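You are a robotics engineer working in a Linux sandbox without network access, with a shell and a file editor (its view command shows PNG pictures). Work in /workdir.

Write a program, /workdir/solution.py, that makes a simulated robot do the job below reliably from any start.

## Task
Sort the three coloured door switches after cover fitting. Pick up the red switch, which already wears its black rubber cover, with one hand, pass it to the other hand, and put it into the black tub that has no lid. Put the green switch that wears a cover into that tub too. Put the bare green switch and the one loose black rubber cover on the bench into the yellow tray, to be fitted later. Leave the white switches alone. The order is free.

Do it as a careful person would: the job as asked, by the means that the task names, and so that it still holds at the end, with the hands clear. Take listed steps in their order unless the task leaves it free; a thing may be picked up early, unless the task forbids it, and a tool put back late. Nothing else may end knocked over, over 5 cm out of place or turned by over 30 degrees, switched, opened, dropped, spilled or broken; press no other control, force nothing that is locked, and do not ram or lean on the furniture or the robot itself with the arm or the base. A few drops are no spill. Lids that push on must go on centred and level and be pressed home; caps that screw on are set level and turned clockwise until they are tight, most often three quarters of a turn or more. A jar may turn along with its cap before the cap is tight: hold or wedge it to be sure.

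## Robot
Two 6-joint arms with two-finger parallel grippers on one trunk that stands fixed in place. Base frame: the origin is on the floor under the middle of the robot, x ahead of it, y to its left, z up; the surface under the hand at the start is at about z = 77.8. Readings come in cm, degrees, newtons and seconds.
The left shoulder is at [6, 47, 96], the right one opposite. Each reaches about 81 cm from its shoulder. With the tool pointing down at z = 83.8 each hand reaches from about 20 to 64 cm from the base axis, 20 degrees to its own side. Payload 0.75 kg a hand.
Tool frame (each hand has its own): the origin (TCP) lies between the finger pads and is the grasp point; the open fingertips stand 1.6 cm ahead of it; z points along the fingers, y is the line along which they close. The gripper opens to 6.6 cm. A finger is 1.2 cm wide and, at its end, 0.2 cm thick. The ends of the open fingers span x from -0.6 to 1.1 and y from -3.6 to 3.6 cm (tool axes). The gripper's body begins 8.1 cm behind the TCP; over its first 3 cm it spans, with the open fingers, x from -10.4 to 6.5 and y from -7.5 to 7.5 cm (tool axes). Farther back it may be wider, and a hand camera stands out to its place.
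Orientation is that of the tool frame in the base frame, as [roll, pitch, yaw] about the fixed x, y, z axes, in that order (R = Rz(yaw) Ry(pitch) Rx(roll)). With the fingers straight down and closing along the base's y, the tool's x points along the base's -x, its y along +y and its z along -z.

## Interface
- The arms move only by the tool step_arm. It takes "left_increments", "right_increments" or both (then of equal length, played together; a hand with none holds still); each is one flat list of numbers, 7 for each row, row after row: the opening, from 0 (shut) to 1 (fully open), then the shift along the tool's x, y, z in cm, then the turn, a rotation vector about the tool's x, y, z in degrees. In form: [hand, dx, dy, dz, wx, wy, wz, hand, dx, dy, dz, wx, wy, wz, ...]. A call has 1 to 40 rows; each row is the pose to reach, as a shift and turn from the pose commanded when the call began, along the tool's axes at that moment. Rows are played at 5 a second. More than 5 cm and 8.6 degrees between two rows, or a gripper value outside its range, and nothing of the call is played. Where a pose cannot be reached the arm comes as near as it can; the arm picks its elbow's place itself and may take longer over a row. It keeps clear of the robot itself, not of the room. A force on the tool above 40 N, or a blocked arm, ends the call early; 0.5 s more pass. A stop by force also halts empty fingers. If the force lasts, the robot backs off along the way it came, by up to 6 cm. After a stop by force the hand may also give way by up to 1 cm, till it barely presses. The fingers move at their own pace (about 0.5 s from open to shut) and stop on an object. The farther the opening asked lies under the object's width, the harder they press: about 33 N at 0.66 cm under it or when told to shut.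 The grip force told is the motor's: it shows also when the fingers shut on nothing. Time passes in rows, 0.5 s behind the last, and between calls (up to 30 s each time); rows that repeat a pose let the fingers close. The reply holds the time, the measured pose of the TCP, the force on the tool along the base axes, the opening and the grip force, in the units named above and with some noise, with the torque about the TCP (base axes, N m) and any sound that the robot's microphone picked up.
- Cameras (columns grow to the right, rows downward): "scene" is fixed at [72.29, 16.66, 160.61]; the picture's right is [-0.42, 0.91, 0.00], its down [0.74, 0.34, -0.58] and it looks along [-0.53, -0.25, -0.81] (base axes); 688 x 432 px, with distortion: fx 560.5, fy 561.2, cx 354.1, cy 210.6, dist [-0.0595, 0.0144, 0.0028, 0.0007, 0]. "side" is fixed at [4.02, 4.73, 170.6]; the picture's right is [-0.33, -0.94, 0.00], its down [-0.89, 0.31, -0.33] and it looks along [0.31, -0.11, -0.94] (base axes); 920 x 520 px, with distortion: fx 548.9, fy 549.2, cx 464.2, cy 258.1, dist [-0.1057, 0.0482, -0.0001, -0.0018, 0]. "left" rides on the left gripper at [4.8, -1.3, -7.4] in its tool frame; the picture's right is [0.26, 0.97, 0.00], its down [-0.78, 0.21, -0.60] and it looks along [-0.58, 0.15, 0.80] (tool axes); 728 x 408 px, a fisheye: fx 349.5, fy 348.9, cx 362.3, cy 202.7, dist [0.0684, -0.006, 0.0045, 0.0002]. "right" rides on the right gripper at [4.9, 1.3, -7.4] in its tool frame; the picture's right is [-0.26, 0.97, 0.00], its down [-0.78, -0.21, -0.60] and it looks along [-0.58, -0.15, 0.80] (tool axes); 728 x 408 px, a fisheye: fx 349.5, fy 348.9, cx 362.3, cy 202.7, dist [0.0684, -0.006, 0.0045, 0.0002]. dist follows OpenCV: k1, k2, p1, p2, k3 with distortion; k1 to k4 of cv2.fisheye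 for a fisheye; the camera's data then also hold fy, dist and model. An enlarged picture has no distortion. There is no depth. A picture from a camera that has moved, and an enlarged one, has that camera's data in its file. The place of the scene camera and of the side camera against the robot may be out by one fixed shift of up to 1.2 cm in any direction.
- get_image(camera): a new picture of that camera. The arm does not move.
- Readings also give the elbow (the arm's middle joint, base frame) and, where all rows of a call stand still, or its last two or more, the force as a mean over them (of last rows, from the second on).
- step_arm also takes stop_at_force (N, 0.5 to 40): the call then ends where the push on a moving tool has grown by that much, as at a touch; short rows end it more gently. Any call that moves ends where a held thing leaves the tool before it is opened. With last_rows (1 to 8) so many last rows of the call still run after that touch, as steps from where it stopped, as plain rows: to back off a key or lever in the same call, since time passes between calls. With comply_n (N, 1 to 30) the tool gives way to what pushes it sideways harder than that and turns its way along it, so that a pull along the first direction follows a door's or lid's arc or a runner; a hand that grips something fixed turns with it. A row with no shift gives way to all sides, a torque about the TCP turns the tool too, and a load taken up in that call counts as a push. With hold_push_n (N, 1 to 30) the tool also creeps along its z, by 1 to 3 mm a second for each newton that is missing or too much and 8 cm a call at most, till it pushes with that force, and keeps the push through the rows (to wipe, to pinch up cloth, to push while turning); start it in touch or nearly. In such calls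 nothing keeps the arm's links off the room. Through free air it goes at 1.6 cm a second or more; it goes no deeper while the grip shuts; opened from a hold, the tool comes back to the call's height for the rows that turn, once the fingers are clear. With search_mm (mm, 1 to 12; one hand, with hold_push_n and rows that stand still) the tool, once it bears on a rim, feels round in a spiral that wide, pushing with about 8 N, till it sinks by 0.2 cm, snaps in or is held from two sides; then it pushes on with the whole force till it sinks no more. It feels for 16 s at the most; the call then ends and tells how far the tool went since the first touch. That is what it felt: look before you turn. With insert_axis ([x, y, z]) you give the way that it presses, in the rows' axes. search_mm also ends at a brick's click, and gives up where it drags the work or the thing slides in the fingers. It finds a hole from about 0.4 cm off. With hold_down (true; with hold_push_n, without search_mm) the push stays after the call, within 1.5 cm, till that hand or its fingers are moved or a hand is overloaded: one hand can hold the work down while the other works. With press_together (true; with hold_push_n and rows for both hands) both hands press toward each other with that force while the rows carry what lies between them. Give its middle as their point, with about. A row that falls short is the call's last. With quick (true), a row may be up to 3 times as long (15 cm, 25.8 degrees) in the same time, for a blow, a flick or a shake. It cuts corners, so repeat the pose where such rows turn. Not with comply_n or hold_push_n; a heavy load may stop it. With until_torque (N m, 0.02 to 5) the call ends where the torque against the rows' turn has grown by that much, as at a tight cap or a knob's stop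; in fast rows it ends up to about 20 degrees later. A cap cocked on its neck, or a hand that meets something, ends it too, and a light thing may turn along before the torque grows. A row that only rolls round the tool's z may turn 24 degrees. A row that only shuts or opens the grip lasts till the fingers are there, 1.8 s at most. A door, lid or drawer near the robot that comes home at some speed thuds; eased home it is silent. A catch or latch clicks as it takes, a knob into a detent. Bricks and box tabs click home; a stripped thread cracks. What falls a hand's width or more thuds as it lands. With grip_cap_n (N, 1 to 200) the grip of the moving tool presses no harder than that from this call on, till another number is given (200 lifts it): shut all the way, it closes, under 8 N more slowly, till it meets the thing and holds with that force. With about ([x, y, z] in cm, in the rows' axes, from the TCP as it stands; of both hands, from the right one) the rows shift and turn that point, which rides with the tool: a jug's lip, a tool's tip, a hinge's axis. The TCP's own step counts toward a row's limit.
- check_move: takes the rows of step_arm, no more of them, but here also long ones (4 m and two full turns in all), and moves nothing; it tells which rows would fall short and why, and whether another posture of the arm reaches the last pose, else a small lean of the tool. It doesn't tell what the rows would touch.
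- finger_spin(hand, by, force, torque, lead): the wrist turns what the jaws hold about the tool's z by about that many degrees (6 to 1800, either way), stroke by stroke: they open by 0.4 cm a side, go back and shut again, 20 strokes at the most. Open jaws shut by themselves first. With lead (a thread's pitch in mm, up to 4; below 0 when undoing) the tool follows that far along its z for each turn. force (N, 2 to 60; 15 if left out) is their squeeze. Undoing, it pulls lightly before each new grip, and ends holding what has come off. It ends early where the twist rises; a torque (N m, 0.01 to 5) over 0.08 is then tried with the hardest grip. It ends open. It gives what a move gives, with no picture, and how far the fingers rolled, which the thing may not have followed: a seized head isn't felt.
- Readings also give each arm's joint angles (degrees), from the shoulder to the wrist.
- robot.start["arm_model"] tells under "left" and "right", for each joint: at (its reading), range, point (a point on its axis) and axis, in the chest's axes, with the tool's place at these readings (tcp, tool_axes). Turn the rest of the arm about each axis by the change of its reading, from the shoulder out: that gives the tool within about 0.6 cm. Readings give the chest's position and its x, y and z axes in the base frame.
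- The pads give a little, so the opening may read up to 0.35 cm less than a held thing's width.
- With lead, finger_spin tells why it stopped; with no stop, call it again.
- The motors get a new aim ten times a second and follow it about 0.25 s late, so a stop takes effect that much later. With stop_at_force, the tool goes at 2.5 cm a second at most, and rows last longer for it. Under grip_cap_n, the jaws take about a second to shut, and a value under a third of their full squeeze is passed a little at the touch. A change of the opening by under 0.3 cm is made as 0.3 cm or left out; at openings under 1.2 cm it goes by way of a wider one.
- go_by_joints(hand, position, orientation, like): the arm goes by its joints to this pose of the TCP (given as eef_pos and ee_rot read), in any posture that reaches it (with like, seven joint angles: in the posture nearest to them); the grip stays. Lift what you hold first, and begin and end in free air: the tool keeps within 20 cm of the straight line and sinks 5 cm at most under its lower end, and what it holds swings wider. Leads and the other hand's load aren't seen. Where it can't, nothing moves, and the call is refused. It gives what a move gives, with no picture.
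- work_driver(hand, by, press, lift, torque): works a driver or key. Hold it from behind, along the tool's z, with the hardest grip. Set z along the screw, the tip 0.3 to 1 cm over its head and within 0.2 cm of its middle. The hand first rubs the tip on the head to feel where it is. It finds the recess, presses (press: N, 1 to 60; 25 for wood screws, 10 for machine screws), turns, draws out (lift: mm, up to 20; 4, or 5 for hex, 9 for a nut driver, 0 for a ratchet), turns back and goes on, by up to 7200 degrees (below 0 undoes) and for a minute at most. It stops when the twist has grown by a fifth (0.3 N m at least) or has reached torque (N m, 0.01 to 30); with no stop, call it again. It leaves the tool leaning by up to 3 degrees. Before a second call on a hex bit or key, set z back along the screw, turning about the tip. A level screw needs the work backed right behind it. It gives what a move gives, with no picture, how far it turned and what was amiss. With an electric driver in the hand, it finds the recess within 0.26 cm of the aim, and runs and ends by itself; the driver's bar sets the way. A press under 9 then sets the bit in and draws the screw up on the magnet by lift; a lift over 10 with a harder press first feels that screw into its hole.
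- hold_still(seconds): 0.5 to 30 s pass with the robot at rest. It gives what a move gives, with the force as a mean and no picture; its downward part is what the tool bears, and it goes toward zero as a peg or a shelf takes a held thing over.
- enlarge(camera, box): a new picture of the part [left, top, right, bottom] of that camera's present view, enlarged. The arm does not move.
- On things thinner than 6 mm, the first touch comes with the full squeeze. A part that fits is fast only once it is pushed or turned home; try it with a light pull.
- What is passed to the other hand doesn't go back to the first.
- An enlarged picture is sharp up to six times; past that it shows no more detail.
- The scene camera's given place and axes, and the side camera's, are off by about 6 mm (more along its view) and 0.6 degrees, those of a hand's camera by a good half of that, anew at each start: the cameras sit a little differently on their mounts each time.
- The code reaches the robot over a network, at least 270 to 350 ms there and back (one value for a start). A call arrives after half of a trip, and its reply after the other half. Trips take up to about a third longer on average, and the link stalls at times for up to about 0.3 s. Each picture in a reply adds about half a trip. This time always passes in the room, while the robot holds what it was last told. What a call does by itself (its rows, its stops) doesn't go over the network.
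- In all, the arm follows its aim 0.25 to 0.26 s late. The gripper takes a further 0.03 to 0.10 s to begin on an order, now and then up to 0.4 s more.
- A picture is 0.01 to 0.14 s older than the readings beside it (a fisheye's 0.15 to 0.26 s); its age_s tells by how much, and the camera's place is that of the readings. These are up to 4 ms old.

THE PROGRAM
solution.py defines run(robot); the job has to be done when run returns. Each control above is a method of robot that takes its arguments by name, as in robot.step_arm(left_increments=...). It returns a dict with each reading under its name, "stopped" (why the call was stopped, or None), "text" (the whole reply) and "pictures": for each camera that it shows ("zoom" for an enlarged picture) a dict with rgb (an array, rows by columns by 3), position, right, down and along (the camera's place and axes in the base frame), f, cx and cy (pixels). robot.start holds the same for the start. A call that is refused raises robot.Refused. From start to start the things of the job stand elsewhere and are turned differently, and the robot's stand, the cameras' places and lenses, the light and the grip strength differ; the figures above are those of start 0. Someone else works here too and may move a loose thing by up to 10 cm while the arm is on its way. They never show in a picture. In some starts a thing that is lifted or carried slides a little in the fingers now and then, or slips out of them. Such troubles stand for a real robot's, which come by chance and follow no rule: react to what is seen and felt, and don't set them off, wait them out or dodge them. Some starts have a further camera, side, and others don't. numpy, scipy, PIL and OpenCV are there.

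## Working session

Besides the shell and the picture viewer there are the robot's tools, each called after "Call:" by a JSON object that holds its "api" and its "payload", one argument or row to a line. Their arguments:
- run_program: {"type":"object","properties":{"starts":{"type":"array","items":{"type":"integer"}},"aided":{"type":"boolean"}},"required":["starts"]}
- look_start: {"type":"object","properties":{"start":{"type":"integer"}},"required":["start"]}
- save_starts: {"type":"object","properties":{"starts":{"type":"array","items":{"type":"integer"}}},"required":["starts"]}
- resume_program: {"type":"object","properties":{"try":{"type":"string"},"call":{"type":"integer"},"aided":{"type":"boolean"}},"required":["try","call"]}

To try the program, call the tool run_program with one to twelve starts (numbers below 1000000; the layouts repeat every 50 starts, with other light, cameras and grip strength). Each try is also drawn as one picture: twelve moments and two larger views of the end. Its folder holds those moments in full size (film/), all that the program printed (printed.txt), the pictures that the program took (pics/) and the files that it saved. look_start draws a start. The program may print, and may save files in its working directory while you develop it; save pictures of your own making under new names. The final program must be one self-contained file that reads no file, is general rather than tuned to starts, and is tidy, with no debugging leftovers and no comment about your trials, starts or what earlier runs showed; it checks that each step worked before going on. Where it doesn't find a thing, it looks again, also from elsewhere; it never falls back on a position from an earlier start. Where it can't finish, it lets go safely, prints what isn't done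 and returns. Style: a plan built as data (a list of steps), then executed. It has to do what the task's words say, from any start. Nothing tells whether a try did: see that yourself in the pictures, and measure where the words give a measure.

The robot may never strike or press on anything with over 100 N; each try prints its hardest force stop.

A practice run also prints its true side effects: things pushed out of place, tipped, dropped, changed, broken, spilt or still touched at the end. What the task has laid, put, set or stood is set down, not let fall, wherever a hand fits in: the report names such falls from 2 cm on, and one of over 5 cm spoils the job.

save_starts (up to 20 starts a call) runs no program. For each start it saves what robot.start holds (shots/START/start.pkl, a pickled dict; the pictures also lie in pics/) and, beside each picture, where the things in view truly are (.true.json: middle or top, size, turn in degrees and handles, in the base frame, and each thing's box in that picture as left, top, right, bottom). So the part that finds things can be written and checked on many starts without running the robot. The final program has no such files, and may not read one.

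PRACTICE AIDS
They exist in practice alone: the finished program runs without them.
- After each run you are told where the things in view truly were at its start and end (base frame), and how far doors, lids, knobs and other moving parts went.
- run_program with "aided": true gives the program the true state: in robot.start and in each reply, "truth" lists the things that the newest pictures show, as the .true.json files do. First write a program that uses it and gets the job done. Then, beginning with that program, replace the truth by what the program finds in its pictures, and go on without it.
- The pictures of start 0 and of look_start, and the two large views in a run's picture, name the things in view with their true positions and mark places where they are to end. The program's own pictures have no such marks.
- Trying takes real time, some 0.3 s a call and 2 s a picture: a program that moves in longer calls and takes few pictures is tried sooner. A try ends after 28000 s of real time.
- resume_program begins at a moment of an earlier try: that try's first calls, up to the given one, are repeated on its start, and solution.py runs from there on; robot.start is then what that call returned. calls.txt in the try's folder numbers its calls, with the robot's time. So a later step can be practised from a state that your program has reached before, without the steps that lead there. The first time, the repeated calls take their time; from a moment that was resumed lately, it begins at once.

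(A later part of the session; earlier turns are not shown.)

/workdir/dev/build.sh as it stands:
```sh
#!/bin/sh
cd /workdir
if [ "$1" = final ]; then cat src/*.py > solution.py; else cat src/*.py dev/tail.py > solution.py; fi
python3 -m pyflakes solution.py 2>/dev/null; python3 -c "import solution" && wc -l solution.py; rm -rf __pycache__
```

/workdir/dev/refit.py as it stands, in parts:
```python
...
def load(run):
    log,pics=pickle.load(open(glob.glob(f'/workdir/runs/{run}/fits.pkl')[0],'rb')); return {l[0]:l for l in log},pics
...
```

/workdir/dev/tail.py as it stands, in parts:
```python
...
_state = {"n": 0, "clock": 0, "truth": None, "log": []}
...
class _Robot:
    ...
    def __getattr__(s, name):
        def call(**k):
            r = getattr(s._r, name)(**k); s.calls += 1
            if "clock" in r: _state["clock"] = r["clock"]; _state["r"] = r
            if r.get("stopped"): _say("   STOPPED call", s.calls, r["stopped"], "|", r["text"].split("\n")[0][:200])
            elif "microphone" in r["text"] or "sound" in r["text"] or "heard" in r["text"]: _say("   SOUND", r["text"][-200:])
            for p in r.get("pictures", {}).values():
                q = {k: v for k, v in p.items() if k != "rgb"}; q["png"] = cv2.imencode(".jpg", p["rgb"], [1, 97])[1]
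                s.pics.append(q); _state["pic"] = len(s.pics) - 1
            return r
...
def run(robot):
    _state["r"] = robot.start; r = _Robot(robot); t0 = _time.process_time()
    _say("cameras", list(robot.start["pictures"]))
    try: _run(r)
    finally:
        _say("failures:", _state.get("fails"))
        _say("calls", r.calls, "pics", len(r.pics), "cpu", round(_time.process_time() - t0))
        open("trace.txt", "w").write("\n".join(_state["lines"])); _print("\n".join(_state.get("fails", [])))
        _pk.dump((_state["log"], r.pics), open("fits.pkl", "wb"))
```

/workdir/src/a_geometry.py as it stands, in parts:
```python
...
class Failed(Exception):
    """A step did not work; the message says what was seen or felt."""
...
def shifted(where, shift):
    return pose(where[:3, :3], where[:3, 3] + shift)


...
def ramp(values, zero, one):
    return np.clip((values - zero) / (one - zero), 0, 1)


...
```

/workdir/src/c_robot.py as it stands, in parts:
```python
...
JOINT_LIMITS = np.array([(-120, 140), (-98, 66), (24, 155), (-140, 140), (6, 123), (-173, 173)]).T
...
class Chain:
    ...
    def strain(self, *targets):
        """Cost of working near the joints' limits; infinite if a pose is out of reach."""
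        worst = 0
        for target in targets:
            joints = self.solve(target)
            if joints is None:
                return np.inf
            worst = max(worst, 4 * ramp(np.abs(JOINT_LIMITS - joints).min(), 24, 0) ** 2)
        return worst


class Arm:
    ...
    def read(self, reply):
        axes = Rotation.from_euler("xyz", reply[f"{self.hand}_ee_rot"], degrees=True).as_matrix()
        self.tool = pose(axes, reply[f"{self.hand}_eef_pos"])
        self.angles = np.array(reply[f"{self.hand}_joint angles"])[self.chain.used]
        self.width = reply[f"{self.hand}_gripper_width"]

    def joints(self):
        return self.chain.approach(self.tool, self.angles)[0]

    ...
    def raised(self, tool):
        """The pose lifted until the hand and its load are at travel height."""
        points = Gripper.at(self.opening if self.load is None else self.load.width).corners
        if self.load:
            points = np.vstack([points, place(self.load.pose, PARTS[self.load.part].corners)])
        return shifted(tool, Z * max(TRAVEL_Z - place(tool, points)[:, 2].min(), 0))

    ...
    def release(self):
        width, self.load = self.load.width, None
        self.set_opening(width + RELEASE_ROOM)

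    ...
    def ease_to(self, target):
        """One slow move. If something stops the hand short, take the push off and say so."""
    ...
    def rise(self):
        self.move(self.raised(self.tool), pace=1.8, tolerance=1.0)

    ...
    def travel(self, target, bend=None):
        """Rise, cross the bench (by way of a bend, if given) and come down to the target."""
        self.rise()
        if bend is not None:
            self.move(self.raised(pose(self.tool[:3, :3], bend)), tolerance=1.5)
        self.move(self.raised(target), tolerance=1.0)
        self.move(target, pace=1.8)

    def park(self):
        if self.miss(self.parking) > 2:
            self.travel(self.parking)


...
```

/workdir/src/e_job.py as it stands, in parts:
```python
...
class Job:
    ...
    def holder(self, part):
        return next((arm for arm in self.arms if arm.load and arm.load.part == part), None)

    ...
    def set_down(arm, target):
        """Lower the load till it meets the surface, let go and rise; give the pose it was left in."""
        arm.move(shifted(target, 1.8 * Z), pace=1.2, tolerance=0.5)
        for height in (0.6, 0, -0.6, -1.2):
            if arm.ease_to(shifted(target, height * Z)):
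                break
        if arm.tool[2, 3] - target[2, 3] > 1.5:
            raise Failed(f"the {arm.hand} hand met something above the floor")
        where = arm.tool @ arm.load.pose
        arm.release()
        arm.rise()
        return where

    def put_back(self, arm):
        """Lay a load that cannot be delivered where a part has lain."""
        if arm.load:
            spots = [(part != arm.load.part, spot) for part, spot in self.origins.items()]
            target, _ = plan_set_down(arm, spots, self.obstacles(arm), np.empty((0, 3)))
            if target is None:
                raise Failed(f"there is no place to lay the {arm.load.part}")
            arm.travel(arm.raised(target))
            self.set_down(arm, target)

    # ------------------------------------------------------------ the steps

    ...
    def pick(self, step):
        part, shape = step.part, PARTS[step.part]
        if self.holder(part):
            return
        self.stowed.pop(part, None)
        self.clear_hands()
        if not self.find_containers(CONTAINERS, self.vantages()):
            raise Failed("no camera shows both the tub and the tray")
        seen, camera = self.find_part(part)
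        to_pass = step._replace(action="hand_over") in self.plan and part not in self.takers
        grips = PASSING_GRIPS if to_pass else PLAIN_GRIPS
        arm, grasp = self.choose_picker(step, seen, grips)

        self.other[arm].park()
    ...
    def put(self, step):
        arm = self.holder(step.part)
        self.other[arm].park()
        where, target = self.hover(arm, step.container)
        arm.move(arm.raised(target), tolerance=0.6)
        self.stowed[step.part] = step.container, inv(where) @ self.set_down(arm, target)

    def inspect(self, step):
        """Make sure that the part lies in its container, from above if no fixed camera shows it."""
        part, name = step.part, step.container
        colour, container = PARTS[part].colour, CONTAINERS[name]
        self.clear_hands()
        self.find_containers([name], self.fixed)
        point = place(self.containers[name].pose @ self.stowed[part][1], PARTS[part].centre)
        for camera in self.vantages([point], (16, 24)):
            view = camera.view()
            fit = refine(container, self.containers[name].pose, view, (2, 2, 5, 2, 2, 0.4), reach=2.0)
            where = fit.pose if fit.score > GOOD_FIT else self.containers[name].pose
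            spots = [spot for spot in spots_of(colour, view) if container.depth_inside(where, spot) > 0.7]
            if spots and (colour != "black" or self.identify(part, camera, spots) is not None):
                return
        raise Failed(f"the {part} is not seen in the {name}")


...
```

View /workdir/runs/007_start1/film.png

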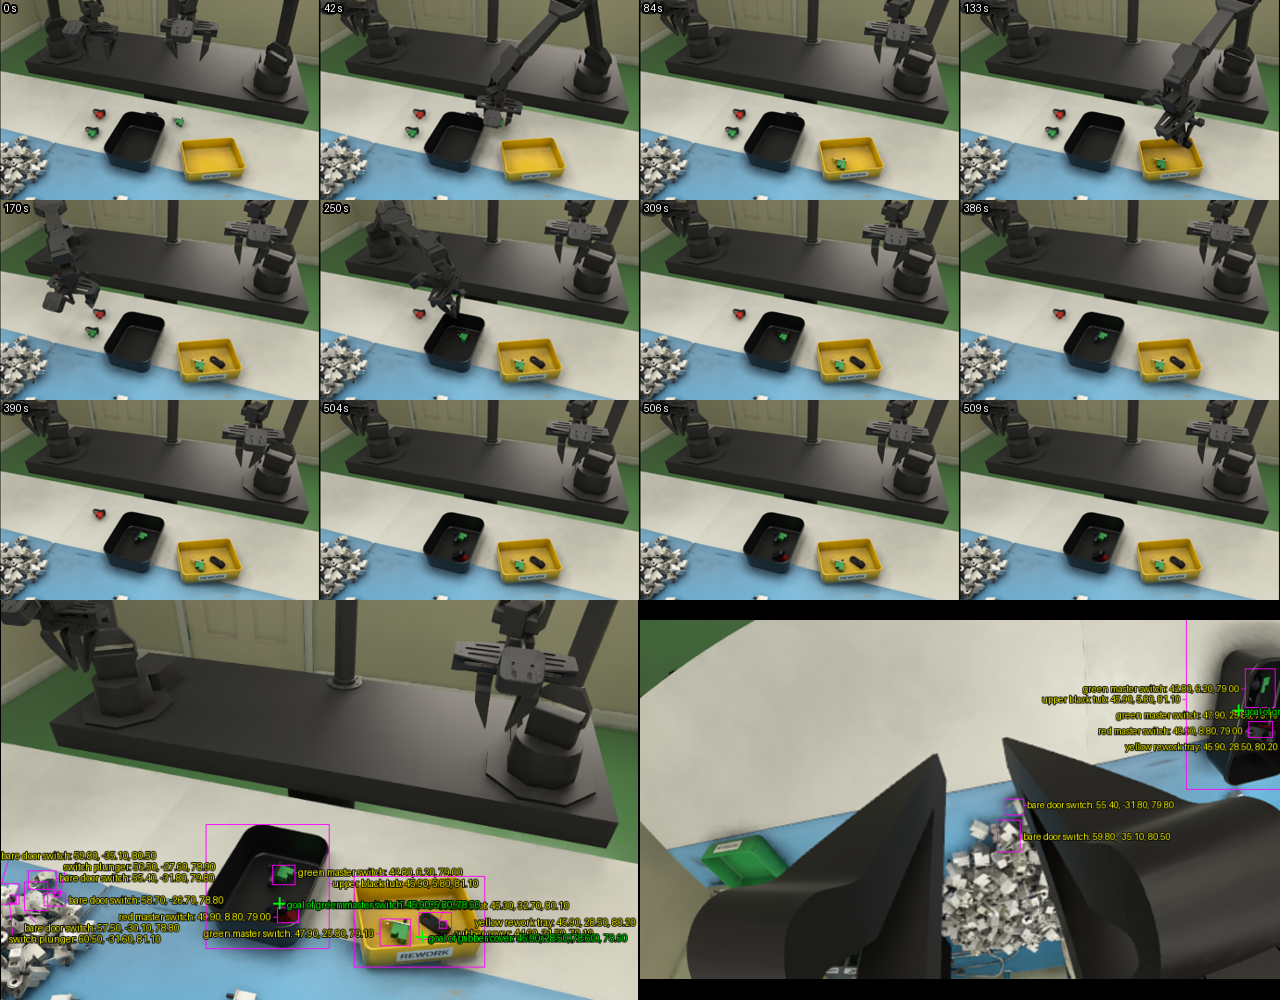

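```bash
cd /workdir && ls runs/007_start1 | head -20; sed -n '105,125p' runs/007_start1/calls.txt | cut -c1-300; cat dev/lag.py; for s in 2 3 4; do echo == $s; grep -E "ease|set_down|grasp |=====.*(put|pick|hand)" runs/007_start$s/trace.txt | cut -c1-170; done
```

```text
calls.txt
film
film.png
fit_001.jpg
fit_002.jpg
fit_003.jpg
fit_004.jpg
fit_005.jpg
fit_006.jpg
fit_007.jpg
fit_008.jpg
fit_009.jpg
fit_010.jpg
fit_011.jpg
fit_012.jpg
fit_013.jpg
fit_014.jpg
fit_015.jpg
fit_016.jpg
fit_017.jpg
105 198.3 s step_arm
106 201.2 s step_arm
107 201.6 s enlarge
108 205.8 s step_arm
109 206.2 s enlarge
110 206.9 s get_image
111 207.4 s get_image
112 209.1 s step_arm
113 210.2 s step_arm
114 211.2 s step_arm
115 213.3 s step_arm
116 214.7 s step_arm
117 215.8 s step_arm
118 216.8 s step_arm
119 218.4 s step_arm
120 220.4 s step_arm
121 222.5 s step_arm
122 224.0 s step_arm
123 225.0 s step_arm
124 226.1 s step_arm
125 227.0 s enlarge
import sys; sys.path.insert(0,'dev')
from base import *
np.set_printoptions(precision=2,suppress=True,linewidth=200)
for run in sys.argv[1:]:
    L=pickle.load(open(f'runs/{run}/log.pkl','rb')); D=pickle.load(open(f'runs/{run}/data.pkl','rb'))
    st=L[0][1]; K={h:Kin(st,h) for h in ('left','right')}
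    prev={h:np.array(st[h+'_joint angles'])[Kin.J] for h in K}
    for i,(h,(p,R),n,hold,r) in enumerate(D):
        q=np.array(r[h+'_joint angles'])[Kin.J]
        qc,e=K[h].ik(p,R,q)
        P,Rm=pose_of(r,h); Pf,_,_=K[h].fk(q)
        if i<32 or 160<i: print(h[0],n,hold,'moved',q-prev[h],'lag',qc-q,'err',P-p,'fk',np.linalg.norm(P-Pf).round(2),'F',r[h+'_ft_force'])
        prev[h]=q
== 2
[  16.1] ===== pick bare green switch tray
[  59.1]    grasp left body axis [1. 0. 0.] along [ 0.  0. -1.] q [ 49.98  25.69 108.62  -1.04  44.59  52.56]
[  69.1]    left ease [31.74 16.27 79.33] err [-0.04  0.06  0.14] rot 0.3 touch False F [0.2, -2.3, 5.1]
[  76.6] ===== put bare green switch tray
[  82.8]    set_down [46.31 35.91 79.98] z [ 0.  0. -1.] q [ 15.34  27.82 103.48   0.05  48.71  75.28]
[  89.9]    left ease [46.38 36.04 80.54] err [ 0.07  0.13 -0.04] rot 0.4 touch False F [4.0, -2.2, 5.5]
[  91.6]    left ease [46.33 35.82 80.11] err [ 0.02 -0.09  0.13] rot 0.2 touch False F [-2.5, 2.3, 7.9]
[  94.5]    left ease [46.4  35.86 79.93] err [ 0.09 -0.05  0.55] rot 0.4 touch True F [-0.6, -1.7, 8.4]
[ 104.4] ===== pick loose cover tray
[ 124.5]    grasp left middle axis [0. 0. 1.] along [ 0. -1.  0.] q [ 60.38  36.22  88.54  -1.14  51.71 -28.06]
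[ 133.2]    left ease [29.96  4.75 79.25] err [ 0.08 -0.06 -0.08] rot 0.1 touch False F [2.4, -6.2, 7.7]
[ 141.1] ===== put loose cover tray
[ 148.0]    set_down [41.22 33.25 80.2 ] z [-0.21  0.   -0.98] q [ 19.25  27.95 103.8    4.51  59.7  -73.45]
[ 156.6]    left ease [41.2  33.35 80.75] err [-0.02  0.1  -0.05] rot 0.2 touch False F [1.2, -0.5, 4.8]
[ 158.3]    left ease [41.24 33.23 80.23] err [ 0.02 -0.02  0.03] rot 0.1 touch False F [3.0, -0.4, 5.1]
[ 161.3]    left ease [41.3  33.19 79.99] err [ 0.08 -0.06  0.39] rot 0.4 touch True F [1.6, 0.5, 8.7]
[ 174.0] ===== pick covered green switch tub
[ 199.9]    grasp right tab axis [0. 1. 0.] along [ 0.21  0.   -0.98] q [ 39.63  38.43  84.96   9.57  50.06 126.86]
[ 208.5]    right ease [ 43.78 -13.02  79.75] err [ 0.16 -0.19  0.03] rot 0.3 touch False F [-11.6, -9.2, 3.7]
[ 216.0] ===== put covered green switch tub
[ 239.0]    set_down [39.65  6.53 81.91] z [ 0.    0.41 -0.91] q [  53.47   54.06   52.67   17.19   54.8  -134.25]
[ 245.8]    right ease [39.59  6.64 82.72] err [-0.06  0.11  0.21] rot 0.2 touch False F [-14.3, -19.8, 2.9]
[ 247.8]    right ease [39.83  6.28 81.83] err [ 0.18 -0.25 -0.08] rot 0.3 touch False F [2.4, 5.9, 4.4]
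[ 249.5]    right ease [39.77  6.73 81.57] err [0.12 0.2  0.26] rot 0.5 touch False F [-11.7, -16.5, 3.6]
[ 252.8]    right ease [39.67  6.61 81.04] err [0.02 0.08 0.33] rot 0.6 touch True F [-9.0, -10.0, 5.4]
[ 271.9] ===== pick red switch tub
[ 294.2]    grasp right tab axis [0. 1. 0.] along [ 0.21  0.   -0.98] q [ 46.42  26.91 106.33   7.85  40.33 133.65]
[ 302.7]    right ease [ 34.54 -14.92  79.79] err [ 0.02 -0.23 -0.03] rot 0.4 touch False F [1.6, 2.7, 6.2]
[ 304.9]    right ease [ 34.61 -14.9   79.74] err [ 0.01 -0.1  -0.02] rot 0.1 touch False F [10.1, 11.2, -6.2]
[ 311.8] ===== hand_over red switch tub
[ 327.7]    grasp left body axis [0. 0. 1.] along [-1.  0.  0.] q [ 51.66  19.35 109.66  76.96  26.55  -8.99]
[ 337.7]    left ease [30.94  1.22 90.58] err [ 0.04  0.05 -0.05] rot 0.3 touch False F [-5.6, 11.5, 4.0]
[ 358.1] ===== put red switch tub
[ 371.0]    set_down [49.06  7.36 81.99] z [ 0.15 -0.15 -0.98] q [ 42.42  47.64  62.4    0.67  57.95 132.09]
[ 378.1]    left ease [49.12  7.32 82.66] err [ 0.06 -0.04  0.07] rot 0.4 touch False F [4.8, -5.6, 5.8]
[ 379.7]    left ease [49.11  7.31 82.2 ] err [ 0.05 -0.05  0.21] rot 0.5 touch False F [7.8, -5.7, 6.4]
[ 383.1]    left ease [49.24  7.63 81.57] err [0.18 0.27 0.18] rot 0.2 touch True F [-11.3, 11.6, 3.1]
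[ 396.7] ===== clear_hands
== 3
[  14.5] ===== pick bare green switch tray
[  42.1]    grasp left body axis [1. 0. 0.] along [ 0.    0.21 -0.98] q [  49.97   34.39   93.05   11.93   60.29 -138.58]
[  52.0]    left ease [31.35 11.59 79.8 ] err [0.26 0.07 0.14] rot 0.6 touch False F [9.6, -9.3, 12.8]
[  60.0] ===== put bare green switch tray
[  63.8]    set_down [44.05 19.11 80.31] z [ 0.  0. -1.] q [  36.23   35.43   88.41   -0.03   56.13 -143.79]
[  71.1]    left ease [44.06 19.35 80.71] err [ 0.01  0.24 -0.2 ] rot 0.6 touch False F [-5.0, 3.4, 3.8]
[  72.9]    left ease [44.02 18.92 80.47] err [-0.03 -0.19  0.16] rot 0.4 touch False F [2.4, -1.3, 6.5]
[  75.9]    left ease [44.04 19.05 80.3 ] err [-0.01 -0.06  0.59] rot 0.3 touch True F [-8.6, 5.4, 3.4]
[  95.3] ===== pick loose cover tray
[ 114.0]    grasp left middle axis [0. 0. 1.] along [ 0. -1.  0.] q [ 63.23  42.64  76.18  -1.17  57.86 -28.85]
[ 122.1]    left ease [30.12  0.28 79.51] err [ 0.01 -0.01 -0.01] rot 0.5 touch False F [-11.1, 21.3, 3.4]
[ 129.4] ===== put loose cover tray
[ 136.2]    set_down [43.87 23.7  80.24] z [-0.21  0.   -0.98] q [ 29.02  37.4   85.83   6.23  67.45 -63.96]
[ 143.7]    left ease [43.88 23.77 80.69] err [ 0.01  0.07 -0.15] rot 0.8 touch False F [1.3, 0.1, 4.7]
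[ 145.3]    left ease [43.78 23.6  80.34] err [-0.09 -0.1   0.1 ] rot 0.6 touch False F [3.1, -1.4, 5.1]
[ 148.3]    left ease [43.89 23.61 80.17] err [ 0.02 -0.09  0.53] rot 0.5 touch True F [4.8, -4.6, 7.6]
[ 161.0] ===== pick covered green switch tub
[ 182.9]    grasp right body axis [1. 0. 0.] along [ 0.    0.21 -0.98] q [35.84 50.88 61.66  7.05 80.27 35.7 ]
[ 191.5]    right ease [ 45.74 -15.44  79.69] err [0.06 0.2  0.18] rot 0.5 touch False F [6.9, 2.6, 8.2]
[ 193.8]    right ease [ 45.67 -15.51  79.64] err [-0.11  0.12  0.06] rot 0.3 touch False F [18.5, 13.2, 0.0]
[ 200.6] ===== put covered green switch tub
[ 209.1]    set_down [42.45 -0.63 79.92] z [ 0.    0.21 -0.98] q [ 49.19  52.71  56.72   8.92  61.71 135.52]
[ 216.1]    right ease [42.21 -0.72 80.31] err [-0.24 -0.09 -0.21] rot 0.8 touch False F [-8.6, -10.5, 4.7]
[ 217.8]    right ease [42.71 -0.53 80.11] err [0.26 0.1  0.19] rot 0.6 touch False F [-0.9, -0.1, 4.3]
[ 220.9]    right ease [42.52 -0.42 79.88] err [0.07 0.21 0.56] rot 0.6 touch True F [-12.9, -16.0, 3.1]
[ 233.3] ===== pick red switch tub
[ 255.3]    grasp right tab axis [0. 1. 0.] along [ 0.21  0.   -0.98] q [ 39.84  22.68 113.8   10.59  40.81 124.12]
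[ 265.5]    right ease [ 34.97 -20.5   79.75] err [ 0.27 -0.01  0.12] rot 0.2 touch False F [-8.9, -6.5, 5.4]
[ 273.0] ===== hand_over red switch tub
[ 288.8]    grasp left body axis [0. 0. 1.] along [-1.  0.  0.] q [ 51.05  18.77 108.03  69.37  28.61  -8.37]
[ 300.1]    left ease [31.35  1.67 91.37] err [-0.    0.    0.01] rot 0.4 touch False F [-8.1, 12.1, 2.5]
[ 320.0] ===== put red switch tub
[ 334.4]    set_down [47.92  2.92 82.14] z [ 0.15 -0.15 -0.98] q [ 46.53  53.3   51.13  -0.32  63.55 136.59]
[ 346.4]    left ease [48.1   2.92 82.99] err [ 0.18 -0.    0.25] rot 0.6 touch False F [3.7, -5.5, 4.5]
[ 348.2]    left ease [47.96  3.02 82.23] err [0.04 0.1  0.09] rot 0.3 touch False F [-13.9, 15.0, 5.0]
[ 351.3]    left ease [48.12  2.88 82.04] err [ 0.2  -0.04  0.5 ] rot 0.4 touch True F [-11.9, 13.4, 4.1]
[ 364.8] ===== clear_hands
== 4
[  16.2] ===== pick bare green switch tray
[  34.6]    grasp left body axis [1. 0. 0.] along [ 0.  0. -1.] q [55.54 39.22 83.48  6.35 60.73 52.38]
[  42.9]    left ease [31.51  6.37 79.48] err [-0.19 -0.31  0.14] rot 0.3 touch False F [5.1, -6.5, 9.5]
[  45.2]    left ease [31.64  6.48 79.47] err [-0.14 -0.2   0.09] rot 0.5 touch False F [-9.8, 11.9, 3.9]
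[  52.0] ===== put bare green switch tray
[  56.1]    set_down [42.3  23.17 80.01] z [ 0.  0. -1.] q [33.25 30.08 99.16  0.03 50.78 33.19]
[  64.4]    left ease [42.22 23.13 80.61] err [-0.08 -0.04 -0.  ] rot 0.3 touch False F [0.1, 0.7, 5.9]
[  66.0]    left ease [42.47 23.13 80.01] err [ 0.17 -0.04 -0.  ] rot 0.3 touch False F [-10.1, 4.4, 3.9]
[  68.9]    left ease [42.26 23.15 79.88] err [-0.04 -0.02  0.47] rot 0.5 touch True F [-5.4, 5.3, 4.4]
[  78.1] ===== pick loose cover tray
[  99.4]    grasp left middle axis [0. 0. 1.] along [-0.21 -0.98  0.  ] q [ 62.87  46.57  69.55   7.18  54.66 148.36]
[ 110.6]    left ease [30.15 -4.   79.56] err [ 0.09 -0.27  0.1 ] rot 0.7 touch False F [-0.3, 2.1, 4.9]
[ 112.7]    left ease [30.02 -3.67 79.56] err [-0.1   0.02  0.11] rot 0.3 touch False F [-9.9, 15.6, 3.9]
[ 120.7] ===== put loose cover tray
[ 127.5]    set_down [36.97 26.94 80.22] z [-0.15 -0.15 -0.98] q [ 26.77  22.83 113.15  15.27  48.81 106.17]
[ 134.4]    left ease [37.19 27.19 80.74] err [ 0.22  0.25 -0.08] rot 0.2 touch False F [0.4, -1.0, 5.7]
[ 136.1]    left ease [36.81 26.76 80.27] err [-0.16 -0.18  0.05] rot 0.1 touch False F [2.4, 0.6, 5.7]
[ 139.0]    left ease [37.32 26.75 80.12] err [ 0.35 -0.19  0.5 ] rot 0.8 touch True F [-6.6, 4.0, 7.0]
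[ 151.6] ===== pick covered green switch tub
[ 176.9]    grasp right body axis [1. 0. 0.] along [ 0.    0.21 -0.98] q [31.59 44.52 73.73  4.99 73.46 30.  ]
[ 186.6]    right ease [ 45.73 -20.15  79.43] err [0.06 0.29 0.15] rot 0.3 touch False F [8.6, 2.7, 7.1]
[ 193.8] ===== put covered green switch tub
[ 198.5]    set_down [42.74 -3.25 81.  ] z [ 0.15  0.15 -0.98] q [50.36 45.6  68.38 -1.32 54.11 50.96]
[ 205.4]    right ease [42.55 -3.32 81.24] err [-0.19 -0.07 -0.36] rot 0.6 touch False F [-8.8, -11.0, 2.1]
[ 206.9]    right ease [42.74 -3.26 80.99] err [ 0.   -0.01 -0.01] rot 0.2 touch False F [-8.3, -8.0, 3.4]
[ 209.8]    right ease [42.91 -3.05 80.88] err [0.17 0.2  0.48] rot 0.8 touch True F [-1.3, -2.1, 2.4]
[ 219.6] ===== pick red switch tub
[ 239.8]    grasp right tab axis [0. 1. 0.] along [ 0.21  0.   -0.98] q [ 33.44  18.5  121.48  10.53  35.78 115.03]
[ 248.2]    right ease [ 34.68 -24.95  79.52] err [-0.15  0.25  0.02] rot 0.7 touch False F [3.5, 1.1, 5.8]
[ 255.5] ===== hand_over red switch tub
[ 271.1]    grasp left body axis [0. 0. 1.] along [-1.  0.  0.] q [ 49.44  20.23 105.51  69.72  31.93  -3.86]
[ 282.6]    left ease [32.33  1.28 91.47] err [ 0.01  0.01 -0.1 ] rot 0.2 touch False F [-7.3, 9.7, 3.2]
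[ 302.8] ===== put red switch tub
[ 314.2]    set_down [46.51 -3.04 82.8 ] z [ 0.29 -0.29 -0.91] q [ 51.86  52.81  53.32  -3.68  50.11 -36.41]
[ 327.4]    left ease [46.38 -3.03 83.26] err [-0.13  0.01 -0.14] rot 0.6 touch False F [0.6, 1.4, 5.3]
[ 329.1]    left ease [46.52 -2.95 82.81] err [0.01 0.09 0.01] rot 0.4 touch False F [1.4, -3.7, 5.7]
[ 332.0]    left ease [46.51 -3.18 82.65] err [-0.   -0.14  0.45] rot 0.5 touch True F [-12.0, 15.1, 3.7]
[ 344.4] ===== clear_hands
```

```bash
cd /workdir && sed -n '1,30p' runs/007_start2/trace.txt | cut -c1-200; ls runs/007_start4/film; ls runs/007_start4/pics | tail -12
```

```text
[   0.0] cameras ['scene', 'right', 'left', 'side']
[   0.0] ===== prepare
[   6.4]    left opening 2.5 -> 2.44 force 0.1 F [7.9, -6.4, 3.2] [1.3, 0.9, -0.2]
[   6.4]    calib left 0.85 [0.22 0.42 0.21]
[  16.1]    right opening 2.5 -> 2.66 force 0.0 F [4.8, -3.6, -0.1] [6.5, 2.5, -0.8]
[  16.1]    calib right 0.91 [-0.66 -0.08  0.43]
[  16.1] ===== pick bare green switch tray
[  16.1]    #1 measure_container tub sc 0.82 seen 0.99 at [44.    6.86 81.23] x [ 1.    0.01 -0.01] y [-0.01  1.    0.  ]
[  16.1]    #2 measure_container tray sc 0.69 seen 1.00 at [41.56 35.7  80.19] x [ 0.98  0.17 -0.  ] y [-0.17  0.98  0.  ]
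[  16.1]    #3 measure_lying bare green switch sc 0.65 seen 0.87 at [ 42.95 -10.53  78.68] x [-0.02  1.    0.01] y [-1.   -0.02 -0.02]
[  16.1]    #4 measure_lying covered green switch sc 0.72 seen 1.00 at [ 42.83 -10.5   78.92] x [-0.01  1.   -0.01] y [-1.   -0.01  0.01]
[  16.1]    #5 measure_lying bare green switch sc 0.70 seen 1.00 at [28.65 16.82 78.66] x [0.01 1.   0.  ] y [-1.    0.01 -0.  ]
[  16.1]    #6 measure_lying covered green switch sc 0.18 seen 1.00 at [29.52 18.53 80.29] x [-0.04  0.19 -0.98] y [0.01 0.98 0.19]
[  39.3]    #7 measure_lying bare green switch sc 0.88 seen 1.00 at [31.07 15.41 78.68] x [-0.03  1.   -0.01] y [-1.   -0.03 -0.02]
[  39.3]    #8 measure_lying covered green switch sc 0.24 seen 1.00 at [30.77 15.4  78.94] x [-0.03  1.   -0.03] y [-0.99 -0.03  0.11]
[  39.3]    #9 refine tub sc 0.14 seen 0.33 at [42.75  7.23 81.23] moved [-1.25  0.37 -0.  ] rot [ 0. -0.  0.]
[  39.3]    #10 refine tray sc 0.00 seen 0.00 at [42.39 35.84 80.17] moved [ 0.84  0.15 -0.02] rot [-0.  0. -0.]
[  44.4]    left opening 4.3 -> 4.32 force 0.0 F [-6.9, 5.9, -0.6] [2.6, 1.1, -0.2]
[  59.1]    grasp left body axis [1. 0. 0.] along [ 0.  0. -1.] q [ 49.98  25.69 108.62  -1.04  44.59  52.56]
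[  61.3]    left at [31.87 16.5  85.41] err [-0.05  0.11 -0.12] rot 1.0 F [0.0, 0.3, 5.9]
[  61.3]    #11 measure_again bare green switch sc 0.90 seen 1.00 at [30.78 15.22 78.42] moved [-0.29 -0.18 -0.27] rot [1. 5. 0.]
[  65.8]    left at [31.94 16.25 81.58] err [-0.06  0.12 -0.1 ] rot 0.3 F [6.3, -5.9, 0.2]
[  65.8]    #12 measure_again bare green switch sc 0.87 seen 1.00 at [30.7  15.28 78.44] moved [-0.08  0.06  0.02] rot [0. 1. 0.]
[  69.1]    left ease [31.74 16.27 79.33] err [-0.04  0.06  0.14] rot 0.3 touch False F [0.2, -2.3, 5.1]
[  69.1]    #13 measure_again bare green switch sc 0.84 seen 1.00 at [30.63 15.34 78.49] moved [-0.07  0.06  0.05] rot [-0.  0. -0.]
[  73.7]    left opening 0.0 -> 2.26 force 16.1 F [-1.6, 0.9, 5.3] [1.6, 1.1, -1.3]
[  76.6]    #14 measure_again bare green switch sc 0.72 seen 0.76 at [30.72 15.3  87.67] moved [-0.02  0.    0.08] rot [0. 1. 1.]
[  76.6] ===== put bare green switch tray
[  82.8]    #15 measure_again bare green switch sc 0.79 seen 0.77 at [46.31 34.59 87.38] moved [ 0.    0.04 -0.06] rot [1. 0. 0.]
[  82.8]    #16 rate tray sc 0.55 seen 0.67 at [41.56 35.7  80.19] moved [0. 0. 0.] rot [0. 0. 0.]
00_0s.png
01_33s.png
02_68s.png
03_91s.png
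04_129s.png
05_154s.png
06_220s.png
07_262s.png
08_334s.png
09_346s.png
10_348s.png
11_350s.png
213_scene.json
213_scene.png
214_scene.json
214_scene.png
215_scene.json
215_scene.png
216_zoom.json
216_zoom.png
217_scene.json
217_scene.png
218_scene.json
218_scene.png
```

View /workdir/runs/007_start4/film.png

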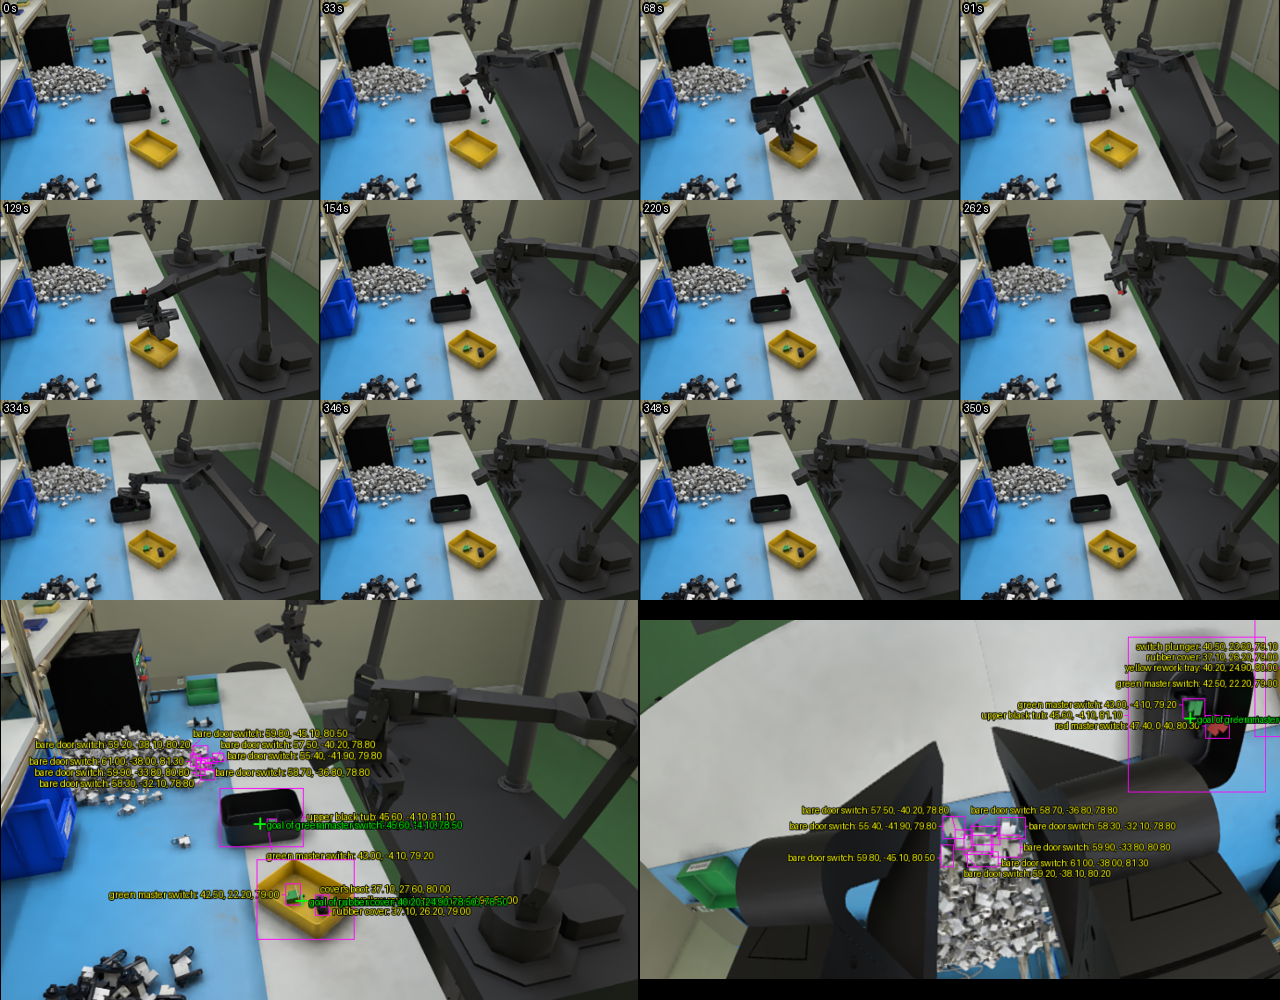

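```bash
cd /workdir && python3 - <<'E'
import re
def sub(f,a,b):
    s=open(f).read(); assert s.count(a)==1,(f,a,s.count(a)); open(f,'w').write(s.replace(a,b))
sub('src/c_robot.py','''        """Cost of working near the joints' limits; infinite if a pose is out of reach."""''',
'''        """Cost of working near a limit or with the arm stretched; infinite if out of reach."""''')
sub('src/c_robot.py','''            worst = max(worst, 4 * ramp(np.abs(JOINT_LIMITS - joints).min(), 24, 0) ** 2)
''','''            worst = max(worst, 4 * ramp(np.abs(JOINT_LIMITS - joints).min(), 24, 0) ** 2,
                        8 * ramp(joints[2], 72, 40) ** 2)
''')
sub('src/e_job.py','''        """Lower the load till it meets the surface, let go and rise; give the pose it was left in."""''',
'''        """Lower the load till it meets the surface and let go; give the pose it was left in."""''')
sub('src/e_job.py','''        where = arm.tool @ arm.load.pose
        arm.release()
        arm.rise()
        return where
''','''        where = arm.tool @ arm.load.pose
        arm.ease_to(shifted(arm.tool, 0.3 * Z))  # so that the opening fingers drag nothing along
        arm.release()
        return where
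''')
sub('src/e_job.py','''        if self.holder(part):
            return
        self.stowed.pop(part, None)
''','''        if self.holder(part) or part in self.stowed:
            return
''')
sub('src/e_job.py','''        arm = self.holder(step.part)
        self.other[arm].park()
''','''        if step.part in self.stowed:
            return
        arm = self.holder(step.part)
        self.other[arm].park()
''')
sub('src/e_job.py','''        raise Failed(f"the {part} is not seen in the {name}")''','''        del self.stowed[part]
        raise Failed(f"the {part} is not seen in the {name}")''')
sub('src/e_job.py','''            arm.travel(arm.raised(target))
            self.set_down(arm, target)
''','''            arm.travel(arm.raised(target))
            self.set_down(arm, target)
            arm.rise()
''')
sub('dev/tail.py','''            if r.get("stopped"):''','''            if name == "step_arm": _state.setdefault("moves", []).append((k, {a: b for a, b in r.items() if a not in ("pictures", "text")}))
            if r.get("stopped"):''')
sub('dev/tail.py','''        _pk.dump((_state["log"], r.pics), open("fits.pkl", "wb"))''','''        _pk.dump((_state["log"], r.pics), open("fits.pkl", "wb"))
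        _pk.dump(({a: b for a, b in robot.start.items() if a != "pictures"}, _state.get("moves")), open("moves.pkl", "wb"))''')
E
sh dev/build.sh; df -h /workdir | tail -1; du -sh runs/007_start2
```

```text
1539 solution.py
/dev/vda        252G  2.3G   79G   3% /
58M	runs/007_start2
```

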